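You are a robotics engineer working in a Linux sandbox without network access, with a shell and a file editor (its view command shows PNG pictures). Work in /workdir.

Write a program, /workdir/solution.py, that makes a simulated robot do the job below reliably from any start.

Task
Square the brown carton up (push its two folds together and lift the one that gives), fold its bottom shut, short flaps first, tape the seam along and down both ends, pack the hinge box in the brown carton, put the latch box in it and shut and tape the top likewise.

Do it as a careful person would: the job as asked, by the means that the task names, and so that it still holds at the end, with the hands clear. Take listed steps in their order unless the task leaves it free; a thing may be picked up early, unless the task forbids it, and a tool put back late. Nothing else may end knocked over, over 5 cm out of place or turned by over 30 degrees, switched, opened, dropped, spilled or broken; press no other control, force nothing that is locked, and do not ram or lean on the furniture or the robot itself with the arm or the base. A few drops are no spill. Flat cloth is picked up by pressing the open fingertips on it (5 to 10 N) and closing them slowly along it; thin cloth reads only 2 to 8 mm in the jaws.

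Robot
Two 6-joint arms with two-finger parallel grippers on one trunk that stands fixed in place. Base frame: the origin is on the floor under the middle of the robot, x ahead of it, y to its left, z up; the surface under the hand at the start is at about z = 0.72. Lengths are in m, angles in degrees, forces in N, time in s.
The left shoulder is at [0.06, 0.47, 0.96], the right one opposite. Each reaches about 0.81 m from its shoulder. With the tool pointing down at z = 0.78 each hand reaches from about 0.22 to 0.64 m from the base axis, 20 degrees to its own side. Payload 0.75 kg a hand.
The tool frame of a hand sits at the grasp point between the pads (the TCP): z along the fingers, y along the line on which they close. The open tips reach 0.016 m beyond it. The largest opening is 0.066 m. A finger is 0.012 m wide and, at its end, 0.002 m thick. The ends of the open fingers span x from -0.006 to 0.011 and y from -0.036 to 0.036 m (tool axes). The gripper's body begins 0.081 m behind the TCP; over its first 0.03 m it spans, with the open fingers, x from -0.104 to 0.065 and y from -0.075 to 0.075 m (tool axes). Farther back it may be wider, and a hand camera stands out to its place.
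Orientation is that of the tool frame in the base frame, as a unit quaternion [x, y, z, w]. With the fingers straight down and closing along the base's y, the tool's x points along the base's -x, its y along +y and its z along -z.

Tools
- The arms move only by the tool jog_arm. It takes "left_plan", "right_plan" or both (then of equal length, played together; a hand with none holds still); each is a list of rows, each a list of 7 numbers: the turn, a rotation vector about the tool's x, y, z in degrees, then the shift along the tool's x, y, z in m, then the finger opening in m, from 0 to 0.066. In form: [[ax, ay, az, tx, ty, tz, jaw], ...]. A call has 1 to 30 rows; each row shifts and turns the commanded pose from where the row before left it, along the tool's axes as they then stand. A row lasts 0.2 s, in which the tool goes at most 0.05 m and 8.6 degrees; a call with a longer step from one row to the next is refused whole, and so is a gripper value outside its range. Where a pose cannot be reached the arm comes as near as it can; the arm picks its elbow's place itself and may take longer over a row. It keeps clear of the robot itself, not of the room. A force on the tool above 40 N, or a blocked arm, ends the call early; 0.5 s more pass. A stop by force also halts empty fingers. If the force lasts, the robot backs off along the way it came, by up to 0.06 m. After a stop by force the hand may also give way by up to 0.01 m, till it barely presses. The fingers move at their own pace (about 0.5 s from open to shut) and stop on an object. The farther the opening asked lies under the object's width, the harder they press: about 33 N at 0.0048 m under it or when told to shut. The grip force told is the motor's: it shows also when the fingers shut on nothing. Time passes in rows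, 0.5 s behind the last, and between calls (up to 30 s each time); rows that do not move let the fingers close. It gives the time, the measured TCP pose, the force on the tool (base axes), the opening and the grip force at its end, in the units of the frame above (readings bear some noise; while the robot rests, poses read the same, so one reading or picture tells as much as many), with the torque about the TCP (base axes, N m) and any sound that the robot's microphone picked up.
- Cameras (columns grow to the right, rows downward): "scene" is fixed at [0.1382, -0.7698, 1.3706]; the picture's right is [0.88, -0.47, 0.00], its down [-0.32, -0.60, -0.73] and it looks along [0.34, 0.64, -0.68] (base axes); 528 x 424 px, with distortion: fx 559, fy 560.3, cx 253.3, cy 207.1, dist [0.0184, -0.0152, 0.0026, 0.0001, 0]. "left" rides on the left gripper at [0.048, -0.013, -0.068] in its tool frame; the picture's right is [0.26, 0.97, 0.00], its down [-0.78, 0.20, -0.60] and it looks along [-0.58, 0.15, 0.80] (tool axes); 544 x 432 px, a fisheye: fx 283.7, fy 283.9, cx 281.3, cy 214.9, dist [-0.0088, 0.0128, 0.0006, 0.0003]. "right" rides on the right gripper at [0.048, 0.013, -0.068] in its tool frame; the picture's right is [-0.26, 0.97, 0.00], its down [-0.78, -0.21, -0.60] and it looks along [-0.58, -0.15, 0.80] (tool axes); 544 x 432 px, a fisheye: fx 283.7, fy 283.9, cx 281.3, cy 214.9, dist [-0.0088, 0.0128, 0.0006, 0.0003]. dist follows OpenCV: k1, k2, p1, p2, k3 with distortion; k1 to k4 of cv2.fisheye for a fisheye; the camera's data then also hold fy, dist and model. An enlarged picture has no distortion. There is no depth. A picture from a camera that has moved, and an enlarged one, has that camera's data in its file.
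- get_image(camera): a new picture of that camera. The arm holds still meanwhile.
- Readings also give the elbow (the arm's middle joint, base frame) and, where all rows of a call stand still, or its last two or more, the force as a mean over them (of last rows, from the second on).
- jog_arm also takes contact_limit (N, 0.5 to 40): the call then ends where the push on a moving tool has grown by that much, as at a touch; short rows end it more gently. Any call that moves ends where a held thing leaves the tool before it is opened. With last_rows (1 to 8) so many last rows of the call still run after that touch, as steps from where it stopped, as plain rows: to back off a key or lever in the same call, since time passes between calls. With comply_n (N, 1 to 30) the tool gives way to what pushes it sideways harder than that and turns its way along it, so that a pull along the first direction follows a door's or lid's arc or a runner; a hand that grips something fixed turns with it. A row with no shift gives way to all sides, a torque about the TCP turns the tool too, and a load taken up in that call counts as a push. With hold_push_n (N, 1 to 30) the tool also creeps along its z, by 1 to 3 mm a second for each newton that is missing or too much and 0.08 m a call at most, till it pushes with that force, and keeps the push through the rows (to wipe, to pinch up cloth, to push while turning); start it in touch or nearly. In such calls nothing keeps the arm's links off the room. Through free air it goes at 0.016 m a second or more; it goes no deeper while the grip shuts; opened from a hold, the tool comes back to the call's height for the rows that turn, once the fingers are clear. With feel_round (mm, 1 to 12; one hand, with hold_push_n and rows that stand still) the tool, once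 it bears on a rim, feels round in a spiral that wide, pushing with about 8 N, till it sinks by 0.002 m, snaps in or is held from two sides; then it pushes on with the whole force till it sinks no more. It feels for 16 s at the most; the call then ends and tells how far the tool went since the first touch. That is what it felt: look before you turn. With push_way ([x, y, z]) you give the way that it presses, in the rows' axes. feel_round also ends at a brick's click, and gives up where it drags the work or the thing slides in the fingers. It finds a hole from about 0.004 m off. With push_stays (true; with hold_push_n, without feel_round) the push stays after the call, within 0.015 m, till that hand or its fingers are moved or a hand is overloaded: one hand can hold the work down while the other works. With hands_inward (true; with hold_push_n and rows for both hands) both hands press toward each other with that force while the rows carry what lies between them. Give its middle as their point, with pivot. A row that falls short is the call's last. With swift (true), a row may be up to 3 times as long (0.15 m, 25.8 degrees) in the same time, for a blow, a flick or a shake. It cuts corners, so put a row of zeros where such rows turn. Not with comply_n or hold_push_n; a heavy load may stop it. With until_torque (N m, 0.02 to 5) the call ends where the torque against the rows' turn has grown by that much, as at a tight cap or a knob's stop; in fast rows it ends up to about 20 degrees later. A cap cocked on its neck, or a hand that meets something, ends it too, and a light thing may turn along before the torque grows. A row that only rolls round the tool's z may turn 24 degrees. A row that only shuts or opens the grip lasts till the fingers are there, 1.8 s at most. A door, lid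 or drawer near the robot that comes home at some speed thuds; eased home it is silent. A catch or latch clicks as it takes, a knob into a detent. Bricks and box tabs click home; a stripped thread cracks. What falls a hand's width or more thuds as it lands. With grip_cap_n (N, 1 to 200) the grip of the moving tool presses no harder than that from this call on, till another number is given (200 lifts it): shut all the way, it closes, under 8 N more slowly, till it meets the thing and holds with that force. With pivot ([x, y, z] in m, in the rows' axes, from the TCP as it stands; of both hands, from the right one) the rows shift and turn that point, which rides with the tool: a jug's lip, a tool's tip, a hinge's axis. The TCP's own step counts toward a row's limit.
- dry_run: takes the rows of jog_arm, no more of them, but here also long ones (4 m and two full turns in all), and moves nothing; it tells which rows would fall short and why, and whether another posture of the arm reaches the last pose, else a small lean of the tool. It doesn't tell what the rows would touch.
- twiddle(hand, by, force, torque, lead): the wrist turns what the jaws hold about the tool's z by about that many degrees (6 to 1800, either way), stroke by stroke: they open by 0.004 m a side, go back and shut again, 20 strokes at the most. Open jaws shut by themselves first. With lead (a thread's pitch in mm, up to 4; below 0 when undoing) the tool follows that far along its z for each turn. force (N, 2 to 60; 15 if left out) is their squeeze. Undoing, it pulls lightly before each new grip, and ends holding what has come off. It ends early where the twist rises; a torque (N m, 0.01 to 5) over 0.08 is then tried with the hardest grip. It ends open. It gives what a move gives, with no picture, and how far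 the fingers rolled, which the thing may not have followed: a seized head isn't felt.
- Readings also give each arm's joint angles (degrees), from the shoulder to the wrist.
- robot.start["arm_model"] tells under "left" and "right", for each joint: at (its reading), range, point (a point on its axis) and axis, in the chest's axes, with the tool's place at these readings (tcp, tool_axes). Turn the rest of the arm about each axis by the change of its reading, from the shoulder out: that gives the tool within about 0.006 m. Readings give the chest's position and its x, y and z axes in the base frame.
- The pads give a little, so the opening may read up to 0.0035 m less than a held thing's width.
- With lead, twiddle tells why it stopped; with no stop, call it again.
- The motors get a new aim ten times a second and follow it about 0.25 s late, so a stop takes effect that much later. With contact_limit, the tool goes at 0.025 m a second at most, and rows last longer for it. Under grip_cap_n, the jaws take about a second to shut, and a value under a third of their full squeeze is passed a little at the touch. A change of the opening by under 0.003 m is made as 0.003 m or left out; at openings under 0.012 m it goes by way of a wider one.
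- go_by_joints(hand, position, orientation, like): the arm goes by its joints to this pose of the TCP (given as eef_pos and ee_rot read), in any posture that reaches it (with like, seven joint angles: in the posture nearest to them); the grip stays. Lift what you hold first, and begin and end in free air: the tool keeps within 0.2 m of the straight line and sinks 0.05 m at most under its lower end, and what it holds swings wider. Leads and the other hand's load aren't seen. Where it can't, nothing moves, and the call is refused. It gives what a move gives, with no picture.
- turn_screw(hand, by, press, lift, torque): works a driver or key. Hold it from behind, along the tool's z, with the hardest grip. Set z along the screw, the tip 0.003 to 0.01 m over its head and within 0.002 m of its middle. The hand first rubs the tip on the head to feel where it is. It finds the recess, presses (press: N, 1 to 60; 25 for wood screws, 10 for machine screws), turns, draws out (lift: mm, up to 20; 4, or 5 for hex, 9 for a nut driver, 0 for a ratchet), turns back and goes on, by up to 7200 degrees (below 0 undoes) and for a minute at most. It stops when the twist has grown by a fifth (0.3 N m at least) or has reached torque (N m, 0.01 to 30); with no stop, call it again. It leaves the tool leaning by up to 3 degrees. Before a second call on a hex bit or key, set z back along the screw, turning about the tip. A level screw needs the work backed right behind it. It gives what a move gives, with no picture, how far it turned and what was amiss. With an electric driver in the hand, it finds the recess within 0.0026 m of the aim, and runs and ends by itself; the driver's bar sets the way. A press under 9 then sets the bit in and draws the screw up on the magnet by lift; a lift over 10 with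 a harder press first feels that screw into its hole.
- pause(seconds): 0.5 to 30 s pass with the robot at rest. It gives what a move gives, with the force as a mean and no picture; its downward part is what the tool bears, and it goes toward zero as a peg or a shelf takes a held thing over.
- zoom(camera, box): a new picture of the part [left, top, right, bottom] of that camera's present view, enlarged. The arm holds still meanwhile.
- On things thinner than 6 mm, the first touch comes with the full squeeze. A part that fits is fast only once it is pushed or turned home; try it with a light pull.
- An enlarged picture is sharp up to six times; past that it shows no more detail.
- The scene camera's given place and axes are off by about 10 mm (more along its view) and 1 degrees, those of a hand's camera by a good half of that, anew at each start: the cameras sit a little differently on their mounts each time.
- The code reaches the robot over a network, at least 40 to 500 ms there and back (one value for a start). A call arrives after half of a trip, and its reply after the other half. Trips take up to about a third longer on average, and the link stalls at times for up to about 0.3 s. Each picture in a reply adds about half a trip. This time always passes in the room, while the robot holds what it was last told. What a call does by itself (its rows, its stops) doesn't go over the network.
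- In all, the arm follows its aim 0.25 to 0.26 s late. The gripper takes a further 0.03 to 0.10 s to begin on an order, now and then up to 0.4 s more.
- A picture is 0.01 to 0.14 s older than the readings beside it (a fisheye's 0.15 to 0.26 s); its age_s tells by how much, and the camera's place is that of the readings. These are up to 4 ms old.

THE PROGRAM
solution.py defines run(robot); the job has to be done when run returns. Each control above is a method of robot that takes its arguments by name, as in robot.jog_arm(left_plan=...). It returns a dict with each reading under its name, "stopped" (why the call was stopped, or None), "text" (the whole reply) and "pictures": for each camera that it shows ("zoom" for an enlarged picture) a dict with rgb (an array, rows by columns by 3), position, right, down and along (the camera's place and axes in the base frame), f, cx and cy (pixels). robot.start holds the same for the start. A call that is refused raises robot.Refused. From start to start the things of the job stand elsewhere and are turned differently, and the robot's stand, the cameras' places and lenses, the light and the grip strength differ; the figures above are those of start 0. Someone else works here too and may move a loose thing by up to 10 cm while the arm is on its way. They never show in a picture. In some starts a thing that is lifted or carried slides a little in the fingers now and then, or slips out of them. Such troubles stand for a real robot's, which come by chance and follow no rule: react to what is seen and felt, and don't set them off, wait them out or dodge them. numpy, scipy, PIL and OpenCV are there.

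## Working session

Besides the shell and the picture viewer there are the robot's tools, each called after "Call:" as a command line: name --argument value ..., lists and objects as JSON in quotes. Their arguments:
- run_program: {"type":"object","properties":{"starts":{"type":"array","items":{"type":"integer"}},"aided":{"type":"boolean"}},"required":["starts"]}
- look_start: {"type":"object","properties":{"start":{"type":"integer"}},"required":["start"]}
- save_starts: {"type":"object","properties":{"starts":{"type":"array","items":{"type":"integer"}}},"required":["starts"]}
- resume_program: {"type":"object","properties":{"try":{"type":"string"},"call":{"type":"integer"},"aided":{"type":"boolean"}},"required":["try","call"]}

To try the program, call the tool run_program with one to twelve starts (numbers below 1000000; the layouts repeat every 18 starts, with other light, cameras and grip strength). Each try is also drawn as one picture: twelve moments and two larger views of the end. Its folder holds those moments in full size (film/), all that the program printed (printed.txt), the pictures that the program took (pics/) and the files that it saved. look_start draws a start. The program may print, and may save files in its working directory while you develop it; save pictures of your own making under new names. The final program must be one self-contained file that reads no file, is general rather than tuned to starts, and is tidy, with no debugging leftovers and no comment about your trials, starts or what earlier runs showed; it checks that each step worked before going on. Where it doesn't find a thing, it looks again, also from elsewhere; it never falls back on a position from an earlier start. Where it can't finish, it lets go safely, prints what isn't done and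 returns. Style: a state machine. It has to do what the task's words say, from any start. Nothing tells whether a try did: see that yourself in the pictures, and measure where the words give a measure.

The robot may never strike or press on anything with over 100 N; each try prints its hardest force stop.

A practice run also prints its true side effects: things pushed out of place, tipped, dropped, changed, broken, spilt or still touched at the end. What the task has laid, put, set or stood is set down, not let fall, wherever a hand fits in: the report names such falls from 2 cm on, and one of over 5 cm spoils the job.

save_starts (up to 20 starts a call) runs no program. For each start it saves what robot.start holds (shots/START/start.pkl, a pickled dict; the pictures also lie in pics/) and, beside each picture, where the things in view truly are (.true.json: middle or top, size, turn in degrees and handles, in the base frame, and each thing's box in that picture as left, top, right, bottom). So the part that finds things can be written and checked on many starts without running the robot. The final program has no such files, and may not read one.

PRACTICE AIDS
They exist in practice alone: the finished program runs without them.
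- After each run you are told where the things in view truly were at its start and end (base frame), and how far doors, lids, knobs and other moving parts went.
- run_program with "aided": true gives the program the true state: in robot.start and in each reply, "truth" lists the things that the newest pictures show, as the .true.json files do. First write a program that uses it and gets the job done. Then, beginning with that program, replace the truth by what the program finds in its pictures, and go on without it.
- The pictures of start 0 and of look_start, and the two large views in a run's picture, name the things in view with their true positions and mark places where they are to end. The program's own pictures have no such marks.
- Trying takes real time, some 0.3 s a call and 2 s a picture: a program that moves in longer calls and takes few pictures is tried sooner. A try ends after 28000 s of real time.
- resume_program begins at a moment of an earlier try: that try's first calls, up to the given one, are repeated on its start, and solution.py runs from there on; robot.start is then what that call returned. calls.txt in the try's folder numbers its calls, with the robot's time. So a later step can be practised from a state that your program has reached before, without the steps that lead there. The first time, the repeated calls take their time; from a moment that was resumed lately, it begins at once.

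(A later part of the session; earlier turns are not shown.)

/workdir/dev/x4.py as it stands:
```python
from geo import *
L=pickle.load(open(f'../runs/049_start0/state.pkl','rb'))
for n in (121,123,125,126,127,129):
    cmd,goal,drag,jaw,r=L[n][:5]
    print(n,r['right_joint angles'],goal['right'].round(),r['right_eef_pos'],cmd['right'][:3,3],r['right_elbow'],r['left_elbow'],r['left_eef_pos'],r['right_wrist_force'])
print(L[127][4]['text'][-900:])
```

```bash
cd /workdir/fin; cat m7*.py m8*.py
```

```text
# ---------------------------------------------------------------- how the hands stand to the things
# The carton's seam runs from the right hand (side -1) to the left (side +1). Its mouth lies between the short hinges.

ROLLER, ROLLER_RADIUS = (0.1415, -0.0505, 0), 0.012
TAPING_GRIP = at([-0.0282, -0.017, -0.0082], ry(-45) @ DOWN @ rz(180))
SLIDING_GRIP = at([-0.0475, -0.017, -0.012], DOWN)
HANDLE, GUN_WEIGHT = 0.022, 4.5
HOVER = 0.12


def leaning(side, lean, roll=0):
    """The axes of a hand that reaches over the carton from its own side."""
    return ry(side * lean) @ rz(90 - 90 * side) @ DOWN @ rz(roll)


def touching(point, normal, axes):
    """The pose in which the edge of the shut fingertips touches a face at that point."""
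    return at(point + np.abs(np.asarray(normal) @ axes) @ [0.0085, 0.002, 0] * np.asarray(normal), axes)


def on_flap(hinge, axes, angle, radius, gap, face=1):
    """The pose of a hand on a flap's outer (1) or inner (-1) face, and the way in which it pushes."""
    flap = hinge @ pose(axes=ry(-angle))
    normal = face * flap[:3, 0]
    return touching(apply(flap, [face * (CARD / 2 + gap), 0, radius]), normal, axes), -normal


def long_hinge(side, past_middle):
    return pose([-side * past_middle, -side * (SHORT + CARD / 2), LONG_HINGE - SHORT_HINGE], rz(-90 * side))


def folding_short(side, angle, gap=0.0, radius=0.056):
    lean = np.interp(angle, [0, 90, 120, 143], [40, 32, 24, 17])
    return on_flap(pose([side * (LONG + CARD / 2), 0, 0], rz(90 - 90 * side)), leaning(side, lean), angle, radius, gap)


def folding_long(side, angle, gap=0.0, radius=None):
    radius = radius or np.interp(angle, [0, 90], [0.062, 0.05])
    return on_flap(long_hinge(side, 0.003), rx(side * np.interp(angle, [-10, 30], [0, 8])) @ leaning(side, 36, 14), angle, radius, gap)


def spreading_long(side, angle):
    return on_flap(long_hinge(side, 0.008), leaning(side, 30, -12), angle, 0.055, 0.0, -1)


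def shoving(side, gap=0.0):
    return at([side * (END + gap + 0.002), 0, -0.022], leaning(side, 26, 90 * side))


def turning(side, tilt, axis, ends, gap=0.0):
    """Holding the carton by its end walls, tilted about an axis (y, z) and just touching the table with its lowest edge.

    The right hand's open tips turn it, the left hand's shut ones are its pivot. ends are the heights of its two ends.
    """
    edges = np.array([(0, y, z) for y in (-SHORT - CARD, SHORT + CARD) for z in ends]) @ rx(tilt).T
    point = rx(tilt) @ [side * (END + gap), *axis] - UP * edges[:, 2].min()
    if side > 0:
        return touching(point, [1, 0, 0], leaning(1, 42, 90))
    return touching(point, [-1, 0, 0], rx(tilt + 12) @ ry(14 * cos(tilt + 12)) @ pointing([1, 0, 0], [0, -1, 0]))


def rolling(x, z, rake):
    """The pose of the gun with its roller there in the plane of the seam, raked forward by that angle."""
    return at([x, 0.004, z], ry(rake) @ pointing([0, 1, 0], [-1, 0, 0]), ROLLER)


def straddling(x, z):
    """Open fingertips that hold both long flaps down."""
    return touching([x, 0, z], UP, leaning(1, 42))


def beside_seam(z):
    """Shut fingertips that hold the carton from the far side, out of the gun's way."""
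    return at([0.04, -0.056, z + 0.0056], rx(41) @ ry(18) @ rz(-90) @ DOWN)


def box_grip(box, axes, along=0.0):
    return at([along, 0, box.size[2] - 0.017], axes @ DOWN)


def carrying(box, start, ends, tilts=(0, 14, -14, 28, -28, 36, -36), along=0.0):
    """The left hand's poses for taking a box at a place and for setting it down in the handiest of some frames.

    Where it is hard to reach, the hand comes at it askew, and the box turns in line as the jaws shut.
    """
    choices = []
    for tilt in tilts:
        puts = [end @ box_grip(box, ry(-tilt), along) for end in ends]
        puts = [(put, q) for put, q in ((put, easy_joints('left', put)) for put in puts) if q is not None]
        for yaw, lean, flip in itertools.product((0, 10, -10, 20, -20), (0, 10, -10, 18, -18), (0, 180)):
            take = on_table(start) @ pose(axes=rz(flip)) @ box_grip(box, rz(yaw) @ rx(lean) @ ry(-tilt), along)
            first = easy_joints('left', take, 0.588)
            if first is not None and easy_joints('left', backed(take, HOVER), 0.588) is not None:
                reach = max(np.linalg.norm(stretch('left', take)) - 0.55, 0)
                cost = abs(yaw) + 2 * abs(lean) + 0.4 * abs(tilt) + 400 * reach + 0.03 * np.abs(first - REST).sum()
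                choices += [(cost + 0.03 * np.abs(first - last).sum() + 40 * apart(take, put)[0], take, put) for put, last in puts]
    if not choices:
        raise StepFailed(f'the {box.name} is out of reach')
    return min(choices, key=lambda choice: choice[0])[1:]


# ---------------------------------------------------------------- what the hands do

FLAT_PLACE, FOLD_PLACE, TAPE_PLACE, GUN_PLACE = (0.41, -0.03, 90), (0.345, 0.03, 90), (0.355, -0.13, 132), (0.43, -0.55, 8)
BOX_PLACES = [(0.3, 0.33, 0), (0.3, 0.33, 180)] + [(0.54, 0.3, heading) for heading in range(0, 360, 45)]
BOTH_SHUT = {hand: SHUT for hand in SIDE}
BOTH_OPEN = {hand: OPEN for hand in SIDE}
HAND_AT = {side: hand for hand, side in SIDE.items()}
NO_PUSH = {hand: NO_FORCE for hand in SIDE}


def each(make):
    """Something for each hand, made from its side."""
    return {hand: make(side) for hand, side in SIDE.items()}


def steps(start, end, longest):
    return np.linspace(start, end, 1 + max(1, math.ceil(abs(end - start) / longest)))


def drag_flat(arms, start, end):
    """Draws the flat carton over the table with the open fingertips."""
    frames = [blend(on_table(start), on_table(end), share) for share in np.linspace(0, 1, 9)]
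    for along in (-0.02, -0.07, -0.12):
        path = [frame @ at([along, 0, 0.0128], rz(-90) @ DOWN) for frame in frames]
        if all(easy_joints('right', raised(hand, up), 0.58) is not None for hand in path for up in (0, HOVER)):
            break
    else:
        raise StepFailed('the flat carton is out of reach')
    arms.swing({'right': [raised(path[0], HOVER)]}, jaw={'right': OPEN}, hold=2)
    confirm(arms.picture('right'), flat_faces(start), 'card', 'flat carton')
    arms.move({'right': [raised(path[0], 0.012)]}, step=0.02, free=True)
    arms.move({'right': [raised(path[0], 0.004), path[0], path[0]]}, step=0.005, push={'right': -7 * UP})
    arms.move({'right': path[1:]}, step=0.012, turn=4)
    arms.move({'right': [path[-1], raised(path[-1], 0.005)]}, push=NO_PUSH)
    arms.move({'right': [raised(path[-1], HOVER)]})


def square(arms, place):
    """Pushes the flat carton's two folds together, lifts the one that gives and bends it over till it stays square."""
    frame = on_table(place)
    axes = {'left': pointing([-0.85, 0, -1], [1, 0, -0.85]), 'right': pointing([0.8, 0, -1], [1, 0, 0.8])}

    def tip_at(hand, point):
        return frame @ at(point, axes[hand])

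    def tip(hand):
        return apply(inverse(frame) @ arms[hand].pose, TIP)

    def beside(distance, z):
        return {hand: [tip_at(hand, [side * distance, 0, z])] for hand, side in SIDE.items()}

    arms.swing(beside(0.21, 0.16), jaw=BOTH_SHUT)
    arms.move(beside(0.21, 0.015), step=0.02, free=True)
    arms.move(beside(0.21, -0.003), step=0.005, push=each(lambda side: -5 * UP), hold=2)
    height = {'left': tip('left')[2] + 0.0015, 'right': tip('right')[2] + 0.0067}
    arms.move({hand: [tip_at(hand, [side * 0.205, 0, height[hand] + 0.002])] for hand, side in SIDE.items()},
              step=0.004, push=NO_PUSH, free=True)
    aims = {'left': np.array([0.192, 0, height['left']]), 'right': np.array([-0.194, 0, height['right']])}
    while aims['right'][0] - tip('right')[0] < 0.011 or aims['right'][0] < -0.19:
        if aims['right'][0] > -0.14:
            raise StepFailed('the fingertips missed the folds of the flat carton')
        for hand, inward in (('left', -0.002), ('right', 0.004)):
            aims[hand] += [inward, -0.2 * tip(hand)[1], 0.4 * (height[hand] - tip(hand)[2])]
        arms.move({hand: [tip_at(hand, aim)] for hand, aim in aims.items()}, hold=1)
    crease = np.array([tip('right')[0] + 2 * SHORT, aims['right'][1], height['right'] - 0.0055])

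    def arc(radius, *angles):
        return [tip_at('right', crease + radius * np.array([-cos(angle), 0, sin(angle)])) for angle in angles]

    arms.move({'right': [tip_at('right', aims['right'] + 0.006 * UP), *arc(crease[0] - aims['right'][0], 14)]}, step=0.002)
    arms.move({'right': arc(0.145, 22) + arc(0.147, 30, 45, 55, 65, 75, 85),
               'left': [tip_at('left', [0.186, 0, height['left']])]}, step=0.008)
    arms.move({'left': [tip_at('left', [0.21, 0, 0.01]), tip_at('left', [0.21, 0, 0.16])]}, step=0.02)
    arms.move({'right': arc(0.148, 95, 105, 115, 125, 131, 137)}, step=0.008)
    arms.pause(3)
    arms.move({'right': arc(0.152, 120, 105, 90) + arc(0.19, 80)}, step=0.008)
    arms.move({'right': [raised(arms['right'].aim, 0.06)]})


def clamp(arms, hold, way, jaw, force):
    """Carries the carton between both hands, which press on its end walls.

    hold(side, stage, gap) is a hand's pose at a stage from 0 to 1; way is a list of stages and of lifts.
    """
    def through(*points):
        return each(lambda side: [raised(hold(side, stage, gap), lift) for stage, gap, lift in points])

    def inward(stage):
        return each(lambda side: force * unit(hold(side, stage, 0)[:3, 3] - hold(side, stage, 0.01)[:3, 3]))

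    arms.swing(through((0, 0.035, 0.15)), jaw=jaw)
    arms.move(through((0, 0.022, 0)), free=True)
    arms.move(through((0, 0.002, 0)), step=0.008, free=True)
    arms.move(through(*[(0, 0, 0)] * 3), push=inward(0))
    arms.move(through((way[0][0], 0, way[0][1])), step=0.004)
    arms.move(through(*[(stage, 0, lift) for stage, lift in way[1:]]), step=0.013, turn=4.5, push=inward(1))
    arms.move(through((1, 0, 0)), step=0.004)
    arms.move(through((1, 0, 0), (1, 0, 0), (1, 0.025, 0)), step=0.01, push=NO_PUSH)
    arms.move(through((1, 0.035, 0.15)))


def shove(arms, mouth, place):
    end = raised(on_table(place), mouth[2, 3] - TABLE)
    clamp(arms, lambda side, stage, gap: blend(mouth, end, stage) @ shoving(side, gap),
          [(stage, 0.006) for stage in np.linspace(0, 1, 7)], BOTH_SHUT, 13)


def turn_over(arms, start, end, tilts, axis, ends):
    def hold(side, stage, gap):
        tilt = tilts[0] + (tilts[1] - tilts[0]) * stage
        return blend(on_table(start), on_table(end), stage) @ turning(side, tilt, axis, ends, gap)

    stages = steps(0, 1, 10 / abs(tilts[1] - tilts[0]))
    clamp(arms, hold, [(stage, 0.016 if 0 < stage < 1 else 0.012) for stage in stages], {'left': SHUT, 'right': OPEN}, 12)


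def sweep_flaps(arms, mouth, touch, start, end, force, step):
    """Both hands follow a pair of flaps from one angle to another, pushing harder and harder up to that force."""
    arms.move(each(lambda side: [mouth @ touch(side, angle)[0] for angle in steps(start, end, 15)[1:]]), step=step,
              push=each(lambda side: force * mouth[:3, :3] @ touch(side, end)[1]))


def withdraw(arms, mouth, outward, up):
    arms.move(each(lambda side: [shifted(arms[HAND_AT[side]].aim, mouth[:3, :3] @ [side * outward, 0, up])]))


def spread_longs(arms, mouth, angle):
    """Bends the long flaps outward, so that the hands fit in between them."""
    arms.swing(each(lambda side: [raised(mouth @ spreading_long(side, 20)[0], 0.07)]), jaw=BOTH_SHUT)
    arms.move(each(lambda side: [mouth @ spreading_long(side, 20)[0]]), free=True)
    sweep_flaps(arms, mouth, spreading_long, 20, -angle, 6, 0.01)
    arms.pause(4)
    sweep_flaps(arms, mouth, spreading_long, -angle, -0.3 * angle, 0, 0.02)
    withdraw(arms, mouth, 0.03, 0.08)


def fold_shorts(arms, mouth):
    """Folds the short flaps in and well past level, so that they spring back to level."""
    arms.swing(each(lambda side: [raised(mouth @ folding_short(side, 0, 0.03)[0], 0.08)]), jaw=BOTH_SHUT)
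    arms.move(each(lambda side: [mouth @ folding_short(side, 0, 0.02)[0]]), free=True)
    sweep_flaps(arms, mouth, folding_short, 0, 90, 6, 0.01)
    sweep_flaps(arms, mouth, folding_short, 90, 145, 13, 0.008)
    arms.pause(5)
    sweep_flaps(arms, mouth, folding_short, 145, 75, 0, 0.012)
    withdraw(arms, mouth, 0.04, 0.1)


def fold_longs(arms, mouth, angles):
    start = dict(zip((-1, 1), angles))
    outside = each(lambda side: mouth @ folding_long(side, start[side], 0.016, FLAP + 0.006)[0])
    arms.swing(each(lambda side: [shifted(outside[HAND_AT[side]], mouth[:3, :3] @ [side * 0.05, 0, 0.045])]), jaw=BOTH_SHUT)
    arms.move({hand: [target] for hand, target in outside.items()}, step=0.015, free=True)
    angle = min(angles)
    for end, force in ((25, 5), (60, 8), (91, 11)):
        if end > angle:
            sweep_flaps(arms, mouth, folding_long, angle, end, force, 0.008)
            angle = end
    arms.pause(5)
    sweep_flaps(arms, mouth, folding_long, angle, 35, 0, 0.01)
    withdraw(arms, mouth, 0.06, 0.08)


def shut_on(arms, hand, name, width):
    arms.move(jaw={hand: SHUT}, hold=4)
    check_grip(arms, hand, name, width)


def check_grip(arms, hand, name, width):
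    if abs(arms[hand].gap - width) > 0.005:
        raise StepFailed(f'the {name} is not in the jaws')


def take_box(arms, box, place, ends, **how):
    """Takes hold of a box, after a last look from close by. Returns the poses for taking it and for setting it down."""
    take, _ = carrying(box, place, ends, **how)
    arms.swing({'left': [backed(take, HOVER)]}, jaw={'left': OPEN}, hold=2)
    place = locate(box, arms.picture('left'), place)
    if place is None:
        raise StepFailed(f'the {box.name} is not where it was')
    take, put = carrying(box, place, ends, **how)
    arms.swing({'left': [backed(take, HOVER - 0.01)]})
    arms.move({'left': [backed(take, 0.04)]}, step=0.02, free=True)
    arms.settle('left')
    arms.move({'left': [take]}, step=0.012)
    shut_on(arms, 'left', box.name, box.size[1])
    return take, put


def park_box(arms, box, place, spots):
    take, put = take_box(arms, box, place, [on_table(spot) for spot in spots])
    arms.move({'left': [raised(take, 0.044)]}, step=0.015)
    arms.swing({'left': [raised(blend(take, put, share), 0.044) for share in (0.33, 0.67, 1)]}, step=0.025)
    check_grip(arms, 'left', box.name, box.size[1])
    arms.move({'left': [raised(put, 0.01), put]}, step=0.008)
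    arms.move(jaw={'left': OPEN}, hold=3)
    arms.move({'left': [backed(put, HOVER)]})


def pack_box(arms, box, place, bed):
    """Sets a box down on its bed in the carton."""
    take, put = take_box(arms, box, place, [bed], tilts=(14,), along=0.014)
    above = pose([*put[:2, 3], put[2, 3] - bed[2, 3] + 0.9], put[:3, :3])
    arms.move({'left': [raised(take, 0.18)]}, step=0.025)
    arms.swing({'left': [above]}, step=0.025, hold=2)
    check_grip(arms, 'left', box.name, box.size[1])
    arms.picture('left')
    arms.settle('left')
    arms.move({'left': [raised(put, 0.02)]}, step=0.015)
    arms.move({'left': [put]}, step=0.005)
    arms.move(jaw={'left': 0.062}, hold=3)
    arms.move({'left': [raised(above, 0.03)]}, step=0.02, hold=2)
    arms.picture('left')


def to_handle(place, grip):
    """The way of the right hand to the gun's handle."""
    return [gun_frame(place) @ shifted(grip, by) for by in ([-0.02, 0, 0.16], [-0.02, 0, 0.06], [-0.012, 0, 0.012], 0)]


def take_gun(arms, place, grip):
    way = to_handle(place, grip)
    arms.swing({'right': way[:1]}, jaw={'right': 0.06}, hold=2)
    confirm(arms.picture('right'), GUN.shape(place), GUN.colour, GUN.name)
    arms.move({'right': way[1:2]}, free=True)
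    arms.settle('right')
    arms.move({'right': way[2:]}, step=0.015)
    shut_on(arms, 'right', GUN.name, HANDLE)


def leave_gun(arms, place, grip):
    arms.move(jaw={'right': 0.06}, hold=3)
    arms.move({'right': to_handle(place, grip)[-2::-1]}, step=0.025)


def slide_gun(arms, start, end):
    take_gun(arms, start, SLIDING_GRIP)
    first, last = (gun_frame(place) @ SLIDING_GRIP for place in (start, end))
    arms.move({'right': [raised(first, 0.002), raised(last, 0.002), last]}, step=0.008, turn=4)
    leave_gun(arms, end, SLIDING_GRIP)


def lift_gun(arms, place):
    take_gun(arms, place, TAPING_GRIP)
    arms['right'].weight = (GUN_WEIGHT * UP, apply(inverse(TAPING_GRIP), [0.02, 0, 0]))
    lying_there = gun_frame(place) @ TAPING_GRIP
    arms.move({'right': [raised(lying_there, 0.02)]}, step=0.005)
    arms.move({'right': [raised(lying_there, 0.15)]}, step=0.015, hold=2)
    check_grip(arms, 'right', GUN.name, HANDLE)
    arms.picture('right')


def lay_gun(arms, place):
    lying_there = gun_frame(place) @ TAPING_GRIP
    arms.swing({'right': [raised(lying_there, 0.15)]}, step=0.025)
    arms.move({'right': [raised(lying_there, 0.015)]}, step=0.015)
    arms.move({'right': [lying_there]}, step=0.004)
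    arms['right'].weight = (NO_FORCE, TIP)
    arms.move({'right': [lying_there] * 2})
    leave_gun(arms, place, TAPING_GRIP)


def run_tape(arms, mouth):
    """Rolls the gun up the right end, along the seam and down the left end, while the left hand holds the flaps."""
    wall, top = END + ROLLER_RADIUS, 0.017

    def roll(force, *points):
        arms.move({'right': [mouth @ rolling(*point) @ TAPING_GRIP for point in points]}, step=0.006, turn=4,
                  push={'right': mouth[:3, :3] @ force})

    arms.swing({'right': [mouth @ rolling(-wall - 0.06, 0.03, -30) @ TAPING_GRIP]}, step=0.02, hold=2)
    check_grip(arms, 'right', GUN.name, HANDLE)
    arms.picture('left')
    arms.picture('right')
    arms.swing({'left': [mouth @ straddling(0.06, 0.14), mouth @ straddling(0.02, 0.075)]}, jaw={'left': OPEN})
    arms.move({'left': [mouth @ straddling(0.02, 0.007)]}, step=0.01, push={'left': -11 * UP})
    arms['right'].contact = apply(inverse(TAPING_GRIP), ROLLER)
    roll(NO_FORCE, (-wall - 0.02, -0.035, -38), (-wall - 0.002, -0.035, -38))
    roll((7, 0, 0), (-wall, -0.035, -38))
    roll((7.5, 0, 0), (-wall, -0.008, -38))
    roll(NO_FORCE, (-wall - 0.001, 0.004, -34), (-0.121, 0.016, -28), (-0.112, 0.02, -22), (-0.103, 0.019, -18))
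    roll((0, 0, -6), (-0.102, top, -18))
    roll((1, 0, -6), (-0.055, top, -3))
    arms.move({'left': [mouth @ straddling(0.02, 0.015), mouth @ straddling(0.03, 0.05)]}, step=0.008, push={'left': NO_FORCE})
    arms.swing({'left': [mouth @ beside_seam(0.04)]}, jaw={'left': SHUT})
    arms.move({'left': [mouth @ beside_seam(0.007)]}, step=0.008, push={'left': -9 * UP})
    roll((1, 0, -6), (-0.01, top, 8), (0.03, top, 18), (0.07, top, 27), (0.102, top, 34))
    roll(NO_FORCE, (0.113, 0.019, 40), (0.123, 0.014, 46), (wall + 0.003, 0.002, 52), (wall + 0.001, -0.01, 52))
    roll((-7, 0, 0), (wall, -0.011, 52))
    roll((-7.5, 0, 0), (wall, -0.035, 52))
    roll(NO_FORCE, (wall, -0.035, 52), (wall + 0.015, -0.035, 48))
    roll(NO_FORCE, (wall + 0.035, 0, 30), (wall + 0.035, 0.05, 10), (wall + 0.03, 0.11, 0))
    arms['right'].contact = TIP
    held = arms['left'].aim
    arms.move({'left': [held, held, shifted(held, [0.02, 0.05, 0.08])]}, push={'left': NO_FORCE})
```

```bash
cd /workdir/fin; cat m9*.py; cat dev0.py dev1.py x4.py cfg.py
```

```text
# ---------------------------------------------------------------- the job

class State(Enum):
    """The steps of the job. Each looks first: it goes on if its aim is reached, else it acts and is entered again."""
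    CALIBRATE = 'finding the flat carton'
    PARK_BOXES = 'making room'
    FETCH_FLAT = 'drawing the flat carton near'
    READY_GUN = 'laying the tape gun ready'
    RECALIBRATE = 'measuring the flat carton'
    SQUARE = 'squaring the carton up'
    STAND_UP = 'standing the carton up'
    SPREAD = 'opening the long flaps'
    PACK = 'packing the boxes'
    FOLD_SHORTS = 'folding the short flaps'
    FOLD_LONGS = 'folding the long flaps'
    TAPE = 'taping the seam'
    TURN_OVER = 'turning the carton over'
    RETURN_GUN = 'putting the tape gun back'
    DONE = 'done'


LOOKOUTS = {'left': [(0.42, 0.17), (0.3, 0.22), (0.54, 0.27), (0.5, 0.02), (0.32, 0.0)],
            'right': [(0.43, -0.52), (0.33, -0.55), (0.52, -0.45), (0.42, -0.65)]}


class Job:
    def __init__(self, robot):
        self.arms = Arms(robot)
        self.calibration = Calibration({hand: self.arms[hand].mount for hand in SIDE})
        self.state = State.CALIBRATE
        self.visits = Counter()
        self.places = {}
        self.flat = self.gun_home = self.carton = None
        self.guesses, self.views = [], []
        self.end = 'bottom'
        self.packed = []

    # ------------------------------------------------------------ looking

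    def rest(self, *hands):
        self.arms.swing({hand: [REST] for hand in hands or SIDE})

    def view(self, hand, target, way=(0.15, 0, -1), distance=0.36):
        self.arms.swing({hand: [viewpoint(hand, self.arms[hand].mount, target, way, distance)]}, jaw={hand: OPEN}, hold=2)
        return self.arms.picture(hand)

    def tour(self, poses):
        """Looks at the flat carton from all sides, and so learns the errors of the arms."""
        self.rest()
        views = []
        for hand in SIDE:
            for q in poses[hand]:
                self.arms.swing({hand: [np.array(q, float)]}, jaw={hand: OPEN}, hold=2)
                views.append(self.arms.picture(hand))
            self.rest(hand)
        self.flat = self.calibration.add(views)
        for hand in SIDE:
            self.arms[hand].set_errors(*self.calibration.errors(hand, self.calibration.values))

    def find(self, *things):
        """Looks for things where they were last, then from elsewhere."""
        hand = 'right' if GUN in things else 'left'
        known = [self.places[thing][:2] for thing in things if thing in self.places]
        missing = list(things)
        for target in known + LOOKOUTS[hand]:
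            view = self.view(hand, (*target, TABLE + 0.02))
            for thing in list(missing):
                place = locate(thing, view)
                if place is not None:
                    self.places[thing] = place
                    missing.remove(thing)
            if not missing:
                return
        raise StepFailed(f'the {missing[0].name} is not to be seen')

    def find_flat(self):
        view = self.view('right', (*self.flat[:2], TABLE), (0.3, 0.5, -1), 0.4)
        self.flat = locate_flat(view, self.flat)

    def look(self):
        """Finds out how the carton stands, unless that is known. Returns the frame of its mouth."""
        aims = list(self.guesses)
        for _ in range(4):
            if not aims:
                break
            aim = aims.pop(0)
            target, heading = (*aim.place[:2], TABLE + aim.height), aim.place[2]
            self.arms.swing(each(lambda side: [viewpoint(HAND_AT[side], self.arms[HAND_AT[side]].mount, target,
                                                         rz(heading) @ [-0.6 * side, -0.1, -0.8], 0.38)]), jaw=BOTH_OPEN, hold=2)
            self.views = [self.arms.picture(hand) for hand in SIDE]
            found = locate_carton(self.views, self.guesses)
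            if found and near(found.place, aim.place, 0.05, 25):
                self.carton, self.guesses, aims = found, [], []
            elif found:
                self.guesses.insert(0, found)
                aims.insert(0, found)
        if self.guesses:
            raise StepFailed('the carton is not to be seen as it should stand')
        return self.carton.mouth

    def expect(self, **changes):
        """Notes what the next action should make of the carton."""
        self.guesses = [replace(self.carton, **changes), self.carton]

    def bring_to(self, place, distance, angle):
        """Returns the frame of the carton's mouth, once the carton stands at that place."""
        for _ in range(3):
            mouth = self.look()
            if near(self.carton.place, place, distance, angle):
                return mouth
            self.expect(place=place)
            shove(self.arms, mouth, place)
        raise StepFailed('the carton does not come to its place')

    # ------------------------------------------------------------ the states

    def calibrate(self):
        self.tour(WIDE_TOUR)
        return State.PARK_BOXES

    def park_boxes(self):
        boxes = (HINGE_BOX, LATCH_BOX)
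        self.find(*boxes)
        for box in sorted(boxes, key=lambda box: -self.places[box][1]):
            if not self.parked(box):
                self.park(box)
                return State.PARK_BOXES
        self.rest('left')
        return State.FETCH_FLAT

    def parked(self, box):
        return any(near(self.places[box], spot, 0.02, 25) for spot in BOX_PLACES)

    def park(self, box):
        others = [self.places[other] for other in (HINGE_BOX, LATCH_BOX) if other != box and other not in self.packed]
        spots = [spot for spot in BOX_PLACES if all(math.dist(spot[:2], other[:2]) > 0.125 for other in others)]
        park_box(self.arms, box, self.places.pop(box), spots)

    def fetch_flat(self):
        self.find_flat()
        if near(self.flat, FLAT_PLACE, 0.015, 5):
            return State.READY_GUN
        start, turn = self.flat, wrap(FLAT_PLACE[2] - self.flat[2])
        self.flat = np.array([*FLAT_PLACE[:2], start[2] + np.clip(turn, -50, 50)])
        drag_flat(self.arms, start, self.flat)
        return State.FETCH_FLAT

    def move_gun(self, place, distance, angle):
        """Says whether the gun lies at that place, and slides it there if not."""
        self.find(GUN)
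        start = self.places[GUN]
        if near(start, place, distance, angle):
            return True
        self.places[GUN] = np.array(place, float)
        slide_gun(self.arms, start, place)
        if self.gun_home is None:
            self.gun_home = start
        return False

    def ready_gun(self):
        if not self.move_gun(GUN_PLACE, 0.02, 8):
            return State.READY_GUN
        if self.gun_home is None:
            self.gun_home = self.places[GUN]
        return State.RECALIBRATE

    def recalibrate(self):
        self.tour(CLOSE_TOUR)
        return State.SQUARE if near(self.flat, FLAT_PLACE, 0.025, 8) else State.FETCH_FLAT

    def square(self):
        if self.carton is None:
            square(self.arms, self.flat)
            self.carton = Carton((*apply(on_table(self.flat), [SHORT, 0, 0])[:2], self.flat[2]), ON_SIDE)
            self.expect()
            return State.SQUARE
        self.look()
        return State.STAND_UP

    def stand_up(self):
        self.look()
        if self.carton.height == ON_FLAPS:
            return State.SPREAD
        start = self.carton.place
        self.expect(place=FOLD_PLACE, height=ON_FLAPS)
        turn_over(self.arms, start, FOLD_PLACE, (-90, 0), (-0.017, 0), (-ON_FLAPS, ON_FLAPS))
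        return State.STAND_UP

    def spread(self):
        mouth = self.bring_to(FOLD_PLACE, 0.025, 10)
        bend, enough = (50, -15) if self.end == 'bottom' else (72, -32)
        if max(self.carton.longs) < enough:
            return State.FOLD_SHORTS if self.end == 'bottom' else State.PACK
        self.expect(longs=(24 - bend, 24 - bend))
        spread_longs(self.arms, mouth, bend)
        return State.SPREAD

    def pack(self):
        for box in (HINGE_BOX, LATCH_BOX):
            if box not in self.packed:
                self.bring_to(FOLD_PLACE, 0.025, 10)
                floor = CARD + sum(other.size[2] for other in self.packed)
                bed = on_table(self.carton.place) @ pose([0, -0.005, floor], rz(-90))
                self.rest('right')
                self.arms.swing({'left': [REST]})
                self.find(box)
                self.expect()
                pack_box(self.arms, box, self.places[box], bed)
                self.packed.append(box)
                return State.PACK
        return State.FOLD_SHORTS

    def fold_shorts(self):
        mouth = self.bring_to(FOLD_PLACE, 0.025, 10)
        if min(self.carton.shorts) > 72:
            return State.FOLD_LONGS
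        self.expect(shorts=(86, 86))
        fold_shorts(self.arms, mouth)
        return State.FOLD_SHORTS

    def fold_longs(self):
        mouth = self.bring_to(FOLD_PLACE, 0.025, 10)
        angles = self.carton.longs
        if min(angles) > 38:
            return State.TAPE
        self.expect(longs=(53, 53))
        fold_longs(self.arms, mouth, angles)
        return State.FOLD_LONGS

    def tape(self):
        mouth = self.bring_to(TAPE_PLACE, 0.015, 5)
        if self.carton.shut and min(tape_tints(self.views, mouth)) > 0.15:
            return State.TURN_OVER if self.end == 'bottom' else State.RETURN_GUN
        self.rest('right')
        if not self.move_gun(GUN_PLACE, 0.03, 12):
            return State.TAPE
        lift_gun(self.arms, self.places[GUN])
        self.expect(shut=True)
        run_tape(self.arms, mouth)
        lay_gun(self.arms, GUN_PLACE)
        self.rest('right')
        return State.TAPE

    def turn_over(self):
        self.look()
        if self.carton.height == ON_BOTTOM:
            self.end = 'top'
            return State.SPREAD
        self.bring_to(FOLD_PLACE, 0.025, 10)
        start = self.carton.place
        self.expect(place=FOLD_PLACE, height=ON_BOTTOM, shorts=(0, 0), longs=(0, 0), shut=False)
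        turn_over(self.arms, start, FOLD_PLACE, (0, -180), (0, -0.0145), (-ON_FLAPS, ON_BOTTOM + CARD / 2))
        return State.TURN_OVER

    def return_gun(self):
        self.rest()
        if not self.move_gun(self.gun_home, 0.015, 8):
            return State.RETURN_GUN
        self.rest()
        return State.DONE

    # ------------------------------------------------------------ running

    def recover(self):
        """Ends any push, sets down what is held, and draws the hands clear."""
        arms = self.arms
        for hand in SIDE:
            arms[hand].contact = TIP
        arms.move(push=NO_PUSH)
        for hand in SIDE:
            held = arms[hand].jaw == SHUT and arms[hand].gap > 0.012
            clear = backed(arms[hand].aim, 0.02)
            if arms[hand].pose[2, 3] < 0.98:
                arms.move({hand: [clear, raised(clear, 0.98 - clear[2, 3])]}, step=0.015)
            if held and hand == 'right':
                lay_gun(arms, GUN_PLACE)
            elif held:
                raise RuntimeError('box held')
            arms[hand].weight = (NO_FORCE, TIP)
        self.rest()
        if self.carton and not self.guesses:
            self.expect()

    def step(self):
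        self.visits[self.state, self.end] += 1
        if self.visits[self.state, self.end] > 6:
            raise RuntimeError('too many visits')
        try:
            self.state = getattr(self, self.state.name.lower())()
        except StepFailed as failure:
            print(f'While {self.state.value}: {failure}.')
            self.recover()


def run(robot):
    job = Job(robot)
    while job.state != State.DONE:
        job.step()
import pickle,time
np.set_printoptions(precision=4, suppress=True, linewidth=170)
_f=open('log.txt','a')
def log(*a): _f.write(' '.join(map(str,a))+'\n'); _f.flush()
class D: n=0; truth={}; seen=set(); views=[]; last=None; tag=''
_call=Arms.call
def call(self,control,**kw):
    r=_call(self,control,**kw); D.n+=1; D.last=r; D.seen=set()
    for t in r.get('truth') or []: D.truth[t['name']]=t; D.seen.add(t['name'])
    for l in r['text'].split('\n'):
        if l.startswith(('heard','right hand','left hand')) and 'rip' not in l: log('  h',D.n,l[:140])
    return r
Arms.call=call
_pic=Arms.picture
def picture(self,hand):
    v=_pic(self,hand); pickle.dump((dict(vars(v)),D.tag,{k:D.truth[k] for k in D.seen}),open('view_%03d.pkl'%D.n,'wb')); return v
Arms.picture=picture
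def miss(a,h): return (a[h].pose[:3,3]-a[h].aim[:3,3])*1000
# development wrapper: logging, resume, truth comparison
import os,traceback
CFG=dict(resume=None,override=False,stop=None)
exec(open('/workdir/fin/cfg.py').read())
ROWS=CFG.get('rows',30)
def true_carton(old):
    t=D.truth; P=[];Q=[]; A2,B2=LONG+CARD/2,SHORT+CARD/2
    def add(n,k,p):
        if n in D.fresh and k in t[n]: P.append(p); Q.append(t[n][k])
    add('brown carton','centre',[0,-B2,0])
    for w,p in (('left',[A2,0]),('right',[-A2,0]),('back',[0,B2]),('front',[0,-B2])):
        add('brown carton %s wall'%w,'centre',p+[0]); h=SHORT_HINGE if w in('left','right') else LONG_HINGE
        add('brown carton %s top flap'%w,'pivot',p+[h]); add('brown carton %s bottom flap'%w,'pivot',p+[-h])
    if len(P)<4: return None
    P=np.array(P,float);Q=apply(D.G,Q); R=Rotation.align_vectors(Q-Q.mean(0),P-P.mean(0))[0].as_matrix(); c=Q.mean(0)-R@P.mean(0)
    flipx=R[:2,0]@[cos(old.place[2]),sin(old.place[2])]<0; x=-R[:,0] if flipx else R[:,0]; head=np.degrees(np.arctan2(x[1],x[0]))
    e='top' if R[2,2]>0 else 'bottom'; g=lambda w: t.get('brown carton %s %s flap'%(w,e),{}).get('now',np.nan)
    sh=(g('right'),g('left')) if flipx else (g('left'),g('right')); lo=(g('back'),g('front')) if np.cross(UP,x)@R[:,1]>0 else (g('front'),g('back'))
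    hs=(ON_SIDE,) if abs(R[2,2])<0.5 else (ON_FLAPS,ON_BOTTOM); h=min(hs,key=lambda h:abs(c[2]-TABLE-h))
    D.R=R; D.c=c; D.ctilt=(round(c[2]-TABLE-h,4),R[2].round(2))
    return Carton((c[0],c[1],head),h,t['brown carton left wall']['now'],sh,lo,min(lo)>88)
def fmt(c): return 'x %.4f y %.4f h %.1f z %.3f sh %.1f S %.0f %.0f L %.0f %.0f'%(*c.place,c.height,c.shear,*c.shorts,*c.longs)
_lc=locate_carton; _fc=fit_carton
def fit_carton(*a):
    r=_fc(*a); D.q.append(round(r[0],2)); return r
def locate_carton(views,guesses):
    D.fresh=D.seen|D.before; expected=guesses[0]; tr=true_carton(expected) if D.truth else None; D.q=[]
    pickle.dump((vars(expected),tr and vars(tr)),open('look_%03d.pkl'%D.n,'wb'))
    if CFG['override'] and tr: log(D.n,'  true',fmt(tr),*D.ctilt); return tr
    c=_lc(views,guesses); o=''
    if c and tr:
        d=c.values-tr.values; d[3]=abs(c.shear-90)-abs(tr.shear-90)
        if c.shut: d[4:]=0
        o='err %.1f %.1f h %.1f sh %.0f F %.0f %.0f %.0f %.0f'%(*d[:2]*1e3,*d[2:])
        if abs(d[:2]).max()>0.003 or abs(d[2])>2 or abs(d[3:]).max()>8 or c.height!=tr.height or c.shut!=tr.shut or abs(D.ctilt[0])>0.002: o+=' !! %s'%(D.ctilt,)
    log(D.n,'  carton',fmt(c) if c else '!! None '+(fmt(tr)+str(D.ctilt) if tr else ''),'q',*D.q,o); return c
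_tt=tape_tints
def tape_tints(*a):
    r=_tt(*a); log('    tints',np.round(r,2)); return r
def print(*a): log('  !!',D.n,*a); __builtins__['print'](*a) if isinstance(__builtins__,dict) else __builtins__.print(*a)
_call3=Arms.call; D.pos={}; D.rel={}
def call3(self,control,**kw):
    r=_call3(self,control,**kw)
    for n in ('hinge box','latch box','red tape gun','brown carton'):
        if n in D.seen:
            t=D.truth[n]; c=np.array(t['centre']); h='right' if 'gun' in n else 'left'; a=self[h]
            rel=apply(inverse(a.pose)@D.G,c)
            if n!='brown carton' and a.jaw==0 and abs(a.gap-{'h':0.0475,'l':0.0445,'r':0.0235}[n[0]])<(0.006 if h=='right' else 0.0014) and np.linalg.norm(rel)<0.1:
                o=D.rel.get(n)
                if o is None or D.n>o[1]+3 or np.abs(rel-o[0]).max()>0.004: log(D.n,'  held',n,(rel*1e3).round().astype(int),'tilt',t['tilt'],'gap %.4f'%a.gap); o=D.rel[n]=[rel,0]
                o[1]=D.n
            elif n!='brown carton' and n in D.pos and np.linalg.norm(c-D.pos[n])>0.008: log(D.n,'  now',n,D.pos[n],'->',c,'yaw',t['yaw'],'tilt',t['tilt'])
            D.pos[n]=c
    if CFG.get('trace') and D.tag.startswith(CFG['trace']) and control=='jog_arm':
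        T=D.truth; c=T['brown carton']; log(D.n,'tr',c['centre'],c['yaw'],c['tilt'],'sh',T['brown carton left wall']['now'],*['%s %s F%s'%(h[0],(apply(self[h].pose,TIP)*1e3).round().astype(int),np.round(r[h+'_wrist_force']).astype(int)) for h in SIDE])
    return r
Arms.call=call3
_pic2=Arms.picture
def picture2(self,hand):
    D.before=D.lastpic; v=_pic2(self,hand); D.lastpic=set(D.seen); return v
Arms.picture=picture2; D.lastpic=set(); D.G=pose()
NAMES={'hinge box':'hinge box','latch box':'latch box','tape gun':'red tape gun'}
def true_place(name):
    t=D.truth[name]; T=D.G@on_table([*t['centre'][:2],t['yaw']]); return np.array([T[0,3],T[1,3],np.degrees(np.arctan2(T[1,0],T[0,0]))])
_loc=locate
def locate(thing,view,about=None):
    p=_loc(thing,view,about); n=NAMES[thing.name]; o=''
    if n in D.seen:
        t=true_place(n); o='true %s z %.3f tilt %s'%(t.round(3),D.truth[n]['centre'][2],D.truth[n]['tilt'])
        if p is not None: o+=' err %.1f %.1f %.1f'%(*((p-t)[:2]*1e3),wrap(p[2]-t[2],thing.period))
    log(D.n,'  locate',thing.name,None if p is None else p.round(3),o); return p
_conf=confirm
def confirm(view,blocks,colour,name):
    log(D.n,'  confirm',name,agreement(view,blocks,colour,9)); _conf(view,blocks,colour,name)
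def flat_true():
    c=D.truth['brown carton']; return np.r_[apply(pose(c['centre'],rz(c['yaw'])),[0.075,0,0])[:2],c['yaw']+180]
_tour=Job.tour
def tour(self,poses):
    _tour(self,poses); o=''
    if D.truth: D.G=on_table(self.flat)@inverse(on_table(flat_true())); o=((self.flat-flat_true())*[1e3,1e3,1]).round(1)
    log(D.n,'  flat',self.flat,o)
Job.tour=tour
_move=Arms.move
def move(self,paths=None,jaw=None,push=None,**kw):
    import inspect
    try: _move(self,paths,jaw,push,**kw)
    finally:
        fr=[f for f in inspect.stack(0)[1:5] if f.function not in ('swing','settle','move','sweep_flaps','roll','withdraw')][0]
        hs=[h for h in SIDE if h in (paths or {}) or h in (jaw or {}) or h in (push or {})]
        _m.write('%d %s:%d '%(D.n,fr.function,fr.lineno)+' | '.join('%s tip %s miss %s F %s gap %.4f'%(h[0],apply(self[h].pose,TIP).round(4),((apply(self[h].pose,self[h].contact)-apply(self[h].aim,self[h].contact))*1e3).round(1),np.round(D.last.get(h+'_wrist_force',0)),self[h].gap) for h in hs)+'\n'); _m.flush()
Arms.move=move; _m=open('moves.txt','a')
_step=Job.step
def step(self):
    r=self.arms.robot; self.arms.robot=None; P=D.states.setdefault(D.n,pickle.dumps((plain(self),D.G,D.truth))); self.arms.robot=r
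    pickle.dump(D.states,open('states.pkl','wb')); D.tag=self.state.name+'/'+self.end
    log('[%d]'%D.n,D.tag,'t=%s'%(D.last or {}).get('clock',''))
    D.steps=getattr(D,'steps',0)+1
    if CFG['stop'] and D.tag.startswith(CFG['stop']) or D.steps>CFG.get('steps',999): self.state=State.DONE; return
    _step(self)
Job.step=step; D.states={}
def plain(o):
    if isinstance(o,(State,Thing)): return ('@',type(o).__name__,o.name)
    if type(o).__name__ in ('Job','Arms','Arm','Calibration','View','Match','Outline','Carton'):
        return ('#',type(o).__name__,{k:plain(v) for k,v in vars(o).items() if k!='layers'})
    if isinstance(o,dict): return ('{',type(o).__name__,[(plain(k),plain(v)) for k,v in o.items()])
    if isinstance(o,(list,tuple)): return ('[',type(o).__name__,[plain(v) for v in o])
    return o
def rich(o):
    if not isinstance(o,tuple): return o
    k,n,v=o
    if k=='@': return State[v] if n=='State' else {t.name:t for t in (HINGE_BOX,LATCH_BOX,GUN)}[v]
    if k=='#':
        c=globals()[n]; x=c.__new__(c); vars(x).update({a:rich(b) for a,b in v.items()})
        if n=='View': x.layers={}
        return x
    if k=='{': d={rich(a):rich(b) for a,b in v}; return Counter(d) if n=='Counter' else d
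    return (tuple if n=='tuple' else list)(rich(a) for a in v)
_init=Job.__init__
def init(self,robot):
    if not CFG['resume']: return _init(self,robot)
    run_,n=CFG['resume']; S=pickle.load(open(f'/workdir/runs/{run_}/states.pkl','rb')); D.states={k:v for k,v in S.items() if k<=n}
    try: _init(self,type('R',(),{'start':pickle.load(open('/workdir/shots/0/start.pkl','rb'))}))
    except Exception: traceback.print_exc()
    p,D.G,D.truth=pickle.loads(S[n]); vars(self).update(vars(rich(p))); self.arms.robot=robot; D.n=n
Job.__init__=init
_run=run
def run(robot):
    try: _run(robot)
    except Exception: log(traceback.format_exc()); print(traceback.format_exc()[-300:])
def square(arms, place):
    axes = {'left': pointing([-0.85, 0, -1], [1, 0, -0.85]), 'right': pointing([0.8, 0, -1], [1, 0, 0.8])}
    sh=lambda: D.truth['brown carton left wall']['now']
    first=True
    for gl,gr in CFG['variants']:
        gaps={'left':gl,'right':gr}
        T=D.G@on_table(flat_true()); frame=on_table((T[0,3],T[1,3],np.degrees(np.arctan2(T[1,0],T[0,0]))))
        spot={h:np.array(TIP)+[0,-s*gaps[h]/2,0] for h,s in SIDE.items()}
        def tip_at(hand, point): return frame @ at(point, axes[hand],spot[hand])
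        def tip(hand): return apply(inverse(frame) @ arms[hand].pose, spot[hand])
        def beside(distance, z): return {hand: [tip_at(hand, [side * distance, 0, z+0.63*gaps[hand]])] for hand, side in SIDE.items()}
        def squeeze(force, down=(0,0), slope=0): return each(lambda side: frame[:3,:3] @ (force*side*np.array([-cos(slope),0,sin(slope)*(side<0)]))-UP*down[side<0])
        if first: arms.swing(beside(0.21, 0.16), jaw=gaps); first=False
        arms.move(beside(0.195, 0.015), step=0.02, free=True, jaw=gaps, hold=2)
        arms.settle('left','right')
        arms.move(beside(0.194, -0.001), step=0.005, hold=1)
        floor={h:tip(h)[2] for h in SIDE}
        z=lambda: '%.1f/%.1f'%tuple((tip(h)[2]-floor[h])*1e3 for h in SIDE)
        base=tip('right'); L=0.371
        left=np.array([base[0]+L-0.003,0,0.63*gl-0.001])
        arms.move({'left':[tip_at('left',left)]},step=0.003); hist=[z()]
        arms.move(push={'left':squeeze(3)['left']},hold=1); hist.append(z())
        span=np.linalg.norm(tip('left')-tip('right'))
        lifted=lambda a: base+L*np.array([1-cos(a),0,sin(a)])
        arms.move({'right':[tip_at('right',lifted(0.3))]},step=0.001,push=squeeze(4))
        arms.move({'right':[tip_at('right',lifted(a)) for a in (1,2.5)]},step=0.004,push=squeeze(6,(0,0),2))
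        out=[]
        for f in range(8,22,2):
            F=[int(np.linalg.norm(D.last[h+'_wrist_force'])) for h in SIDE]
            out.append('%d:(%d,%d)'%(f-2,*F))
            if sh()>3 or max(F)>33: break
            arms.move(push=squeeze(f,(0,0),2),hold=1)
        log('V',gl,gr,'gap %.1f %.1f'%tuple(arms[h].gap*1e3 for h in SIDE),'floor %.1f %.1f'%tuple((floor[h]-0.63*gaps[h])*1e3 for h in SIDE),*hist,z(),'span %.4f'%span,'sh',sh(),'tilt',D.truth['brown carton']['tilt'],*out[-1:])
        arms.move({'right':[tip_at('right',lifted(a)) for a in (1,0.3)]},step=0.008,push=squeeze(3,(0,0)))
        arms.move(push=NO_PUSH)
        arms.move(beside(0.2,0.004),step=0.008)
        log('  after',sh(),flat_true())
    raise RuntimeError('end')
CFG.update(resume=('067_start4',208),steps=1,variants=[(-0.0413,0.0014),(-0.0363,0.0),(-0.0323,-0.003),(-0.0463,0.0),(-0.0413,-0.003),(-0.0283,-0.006),(-0.0413,0.0014)])
```

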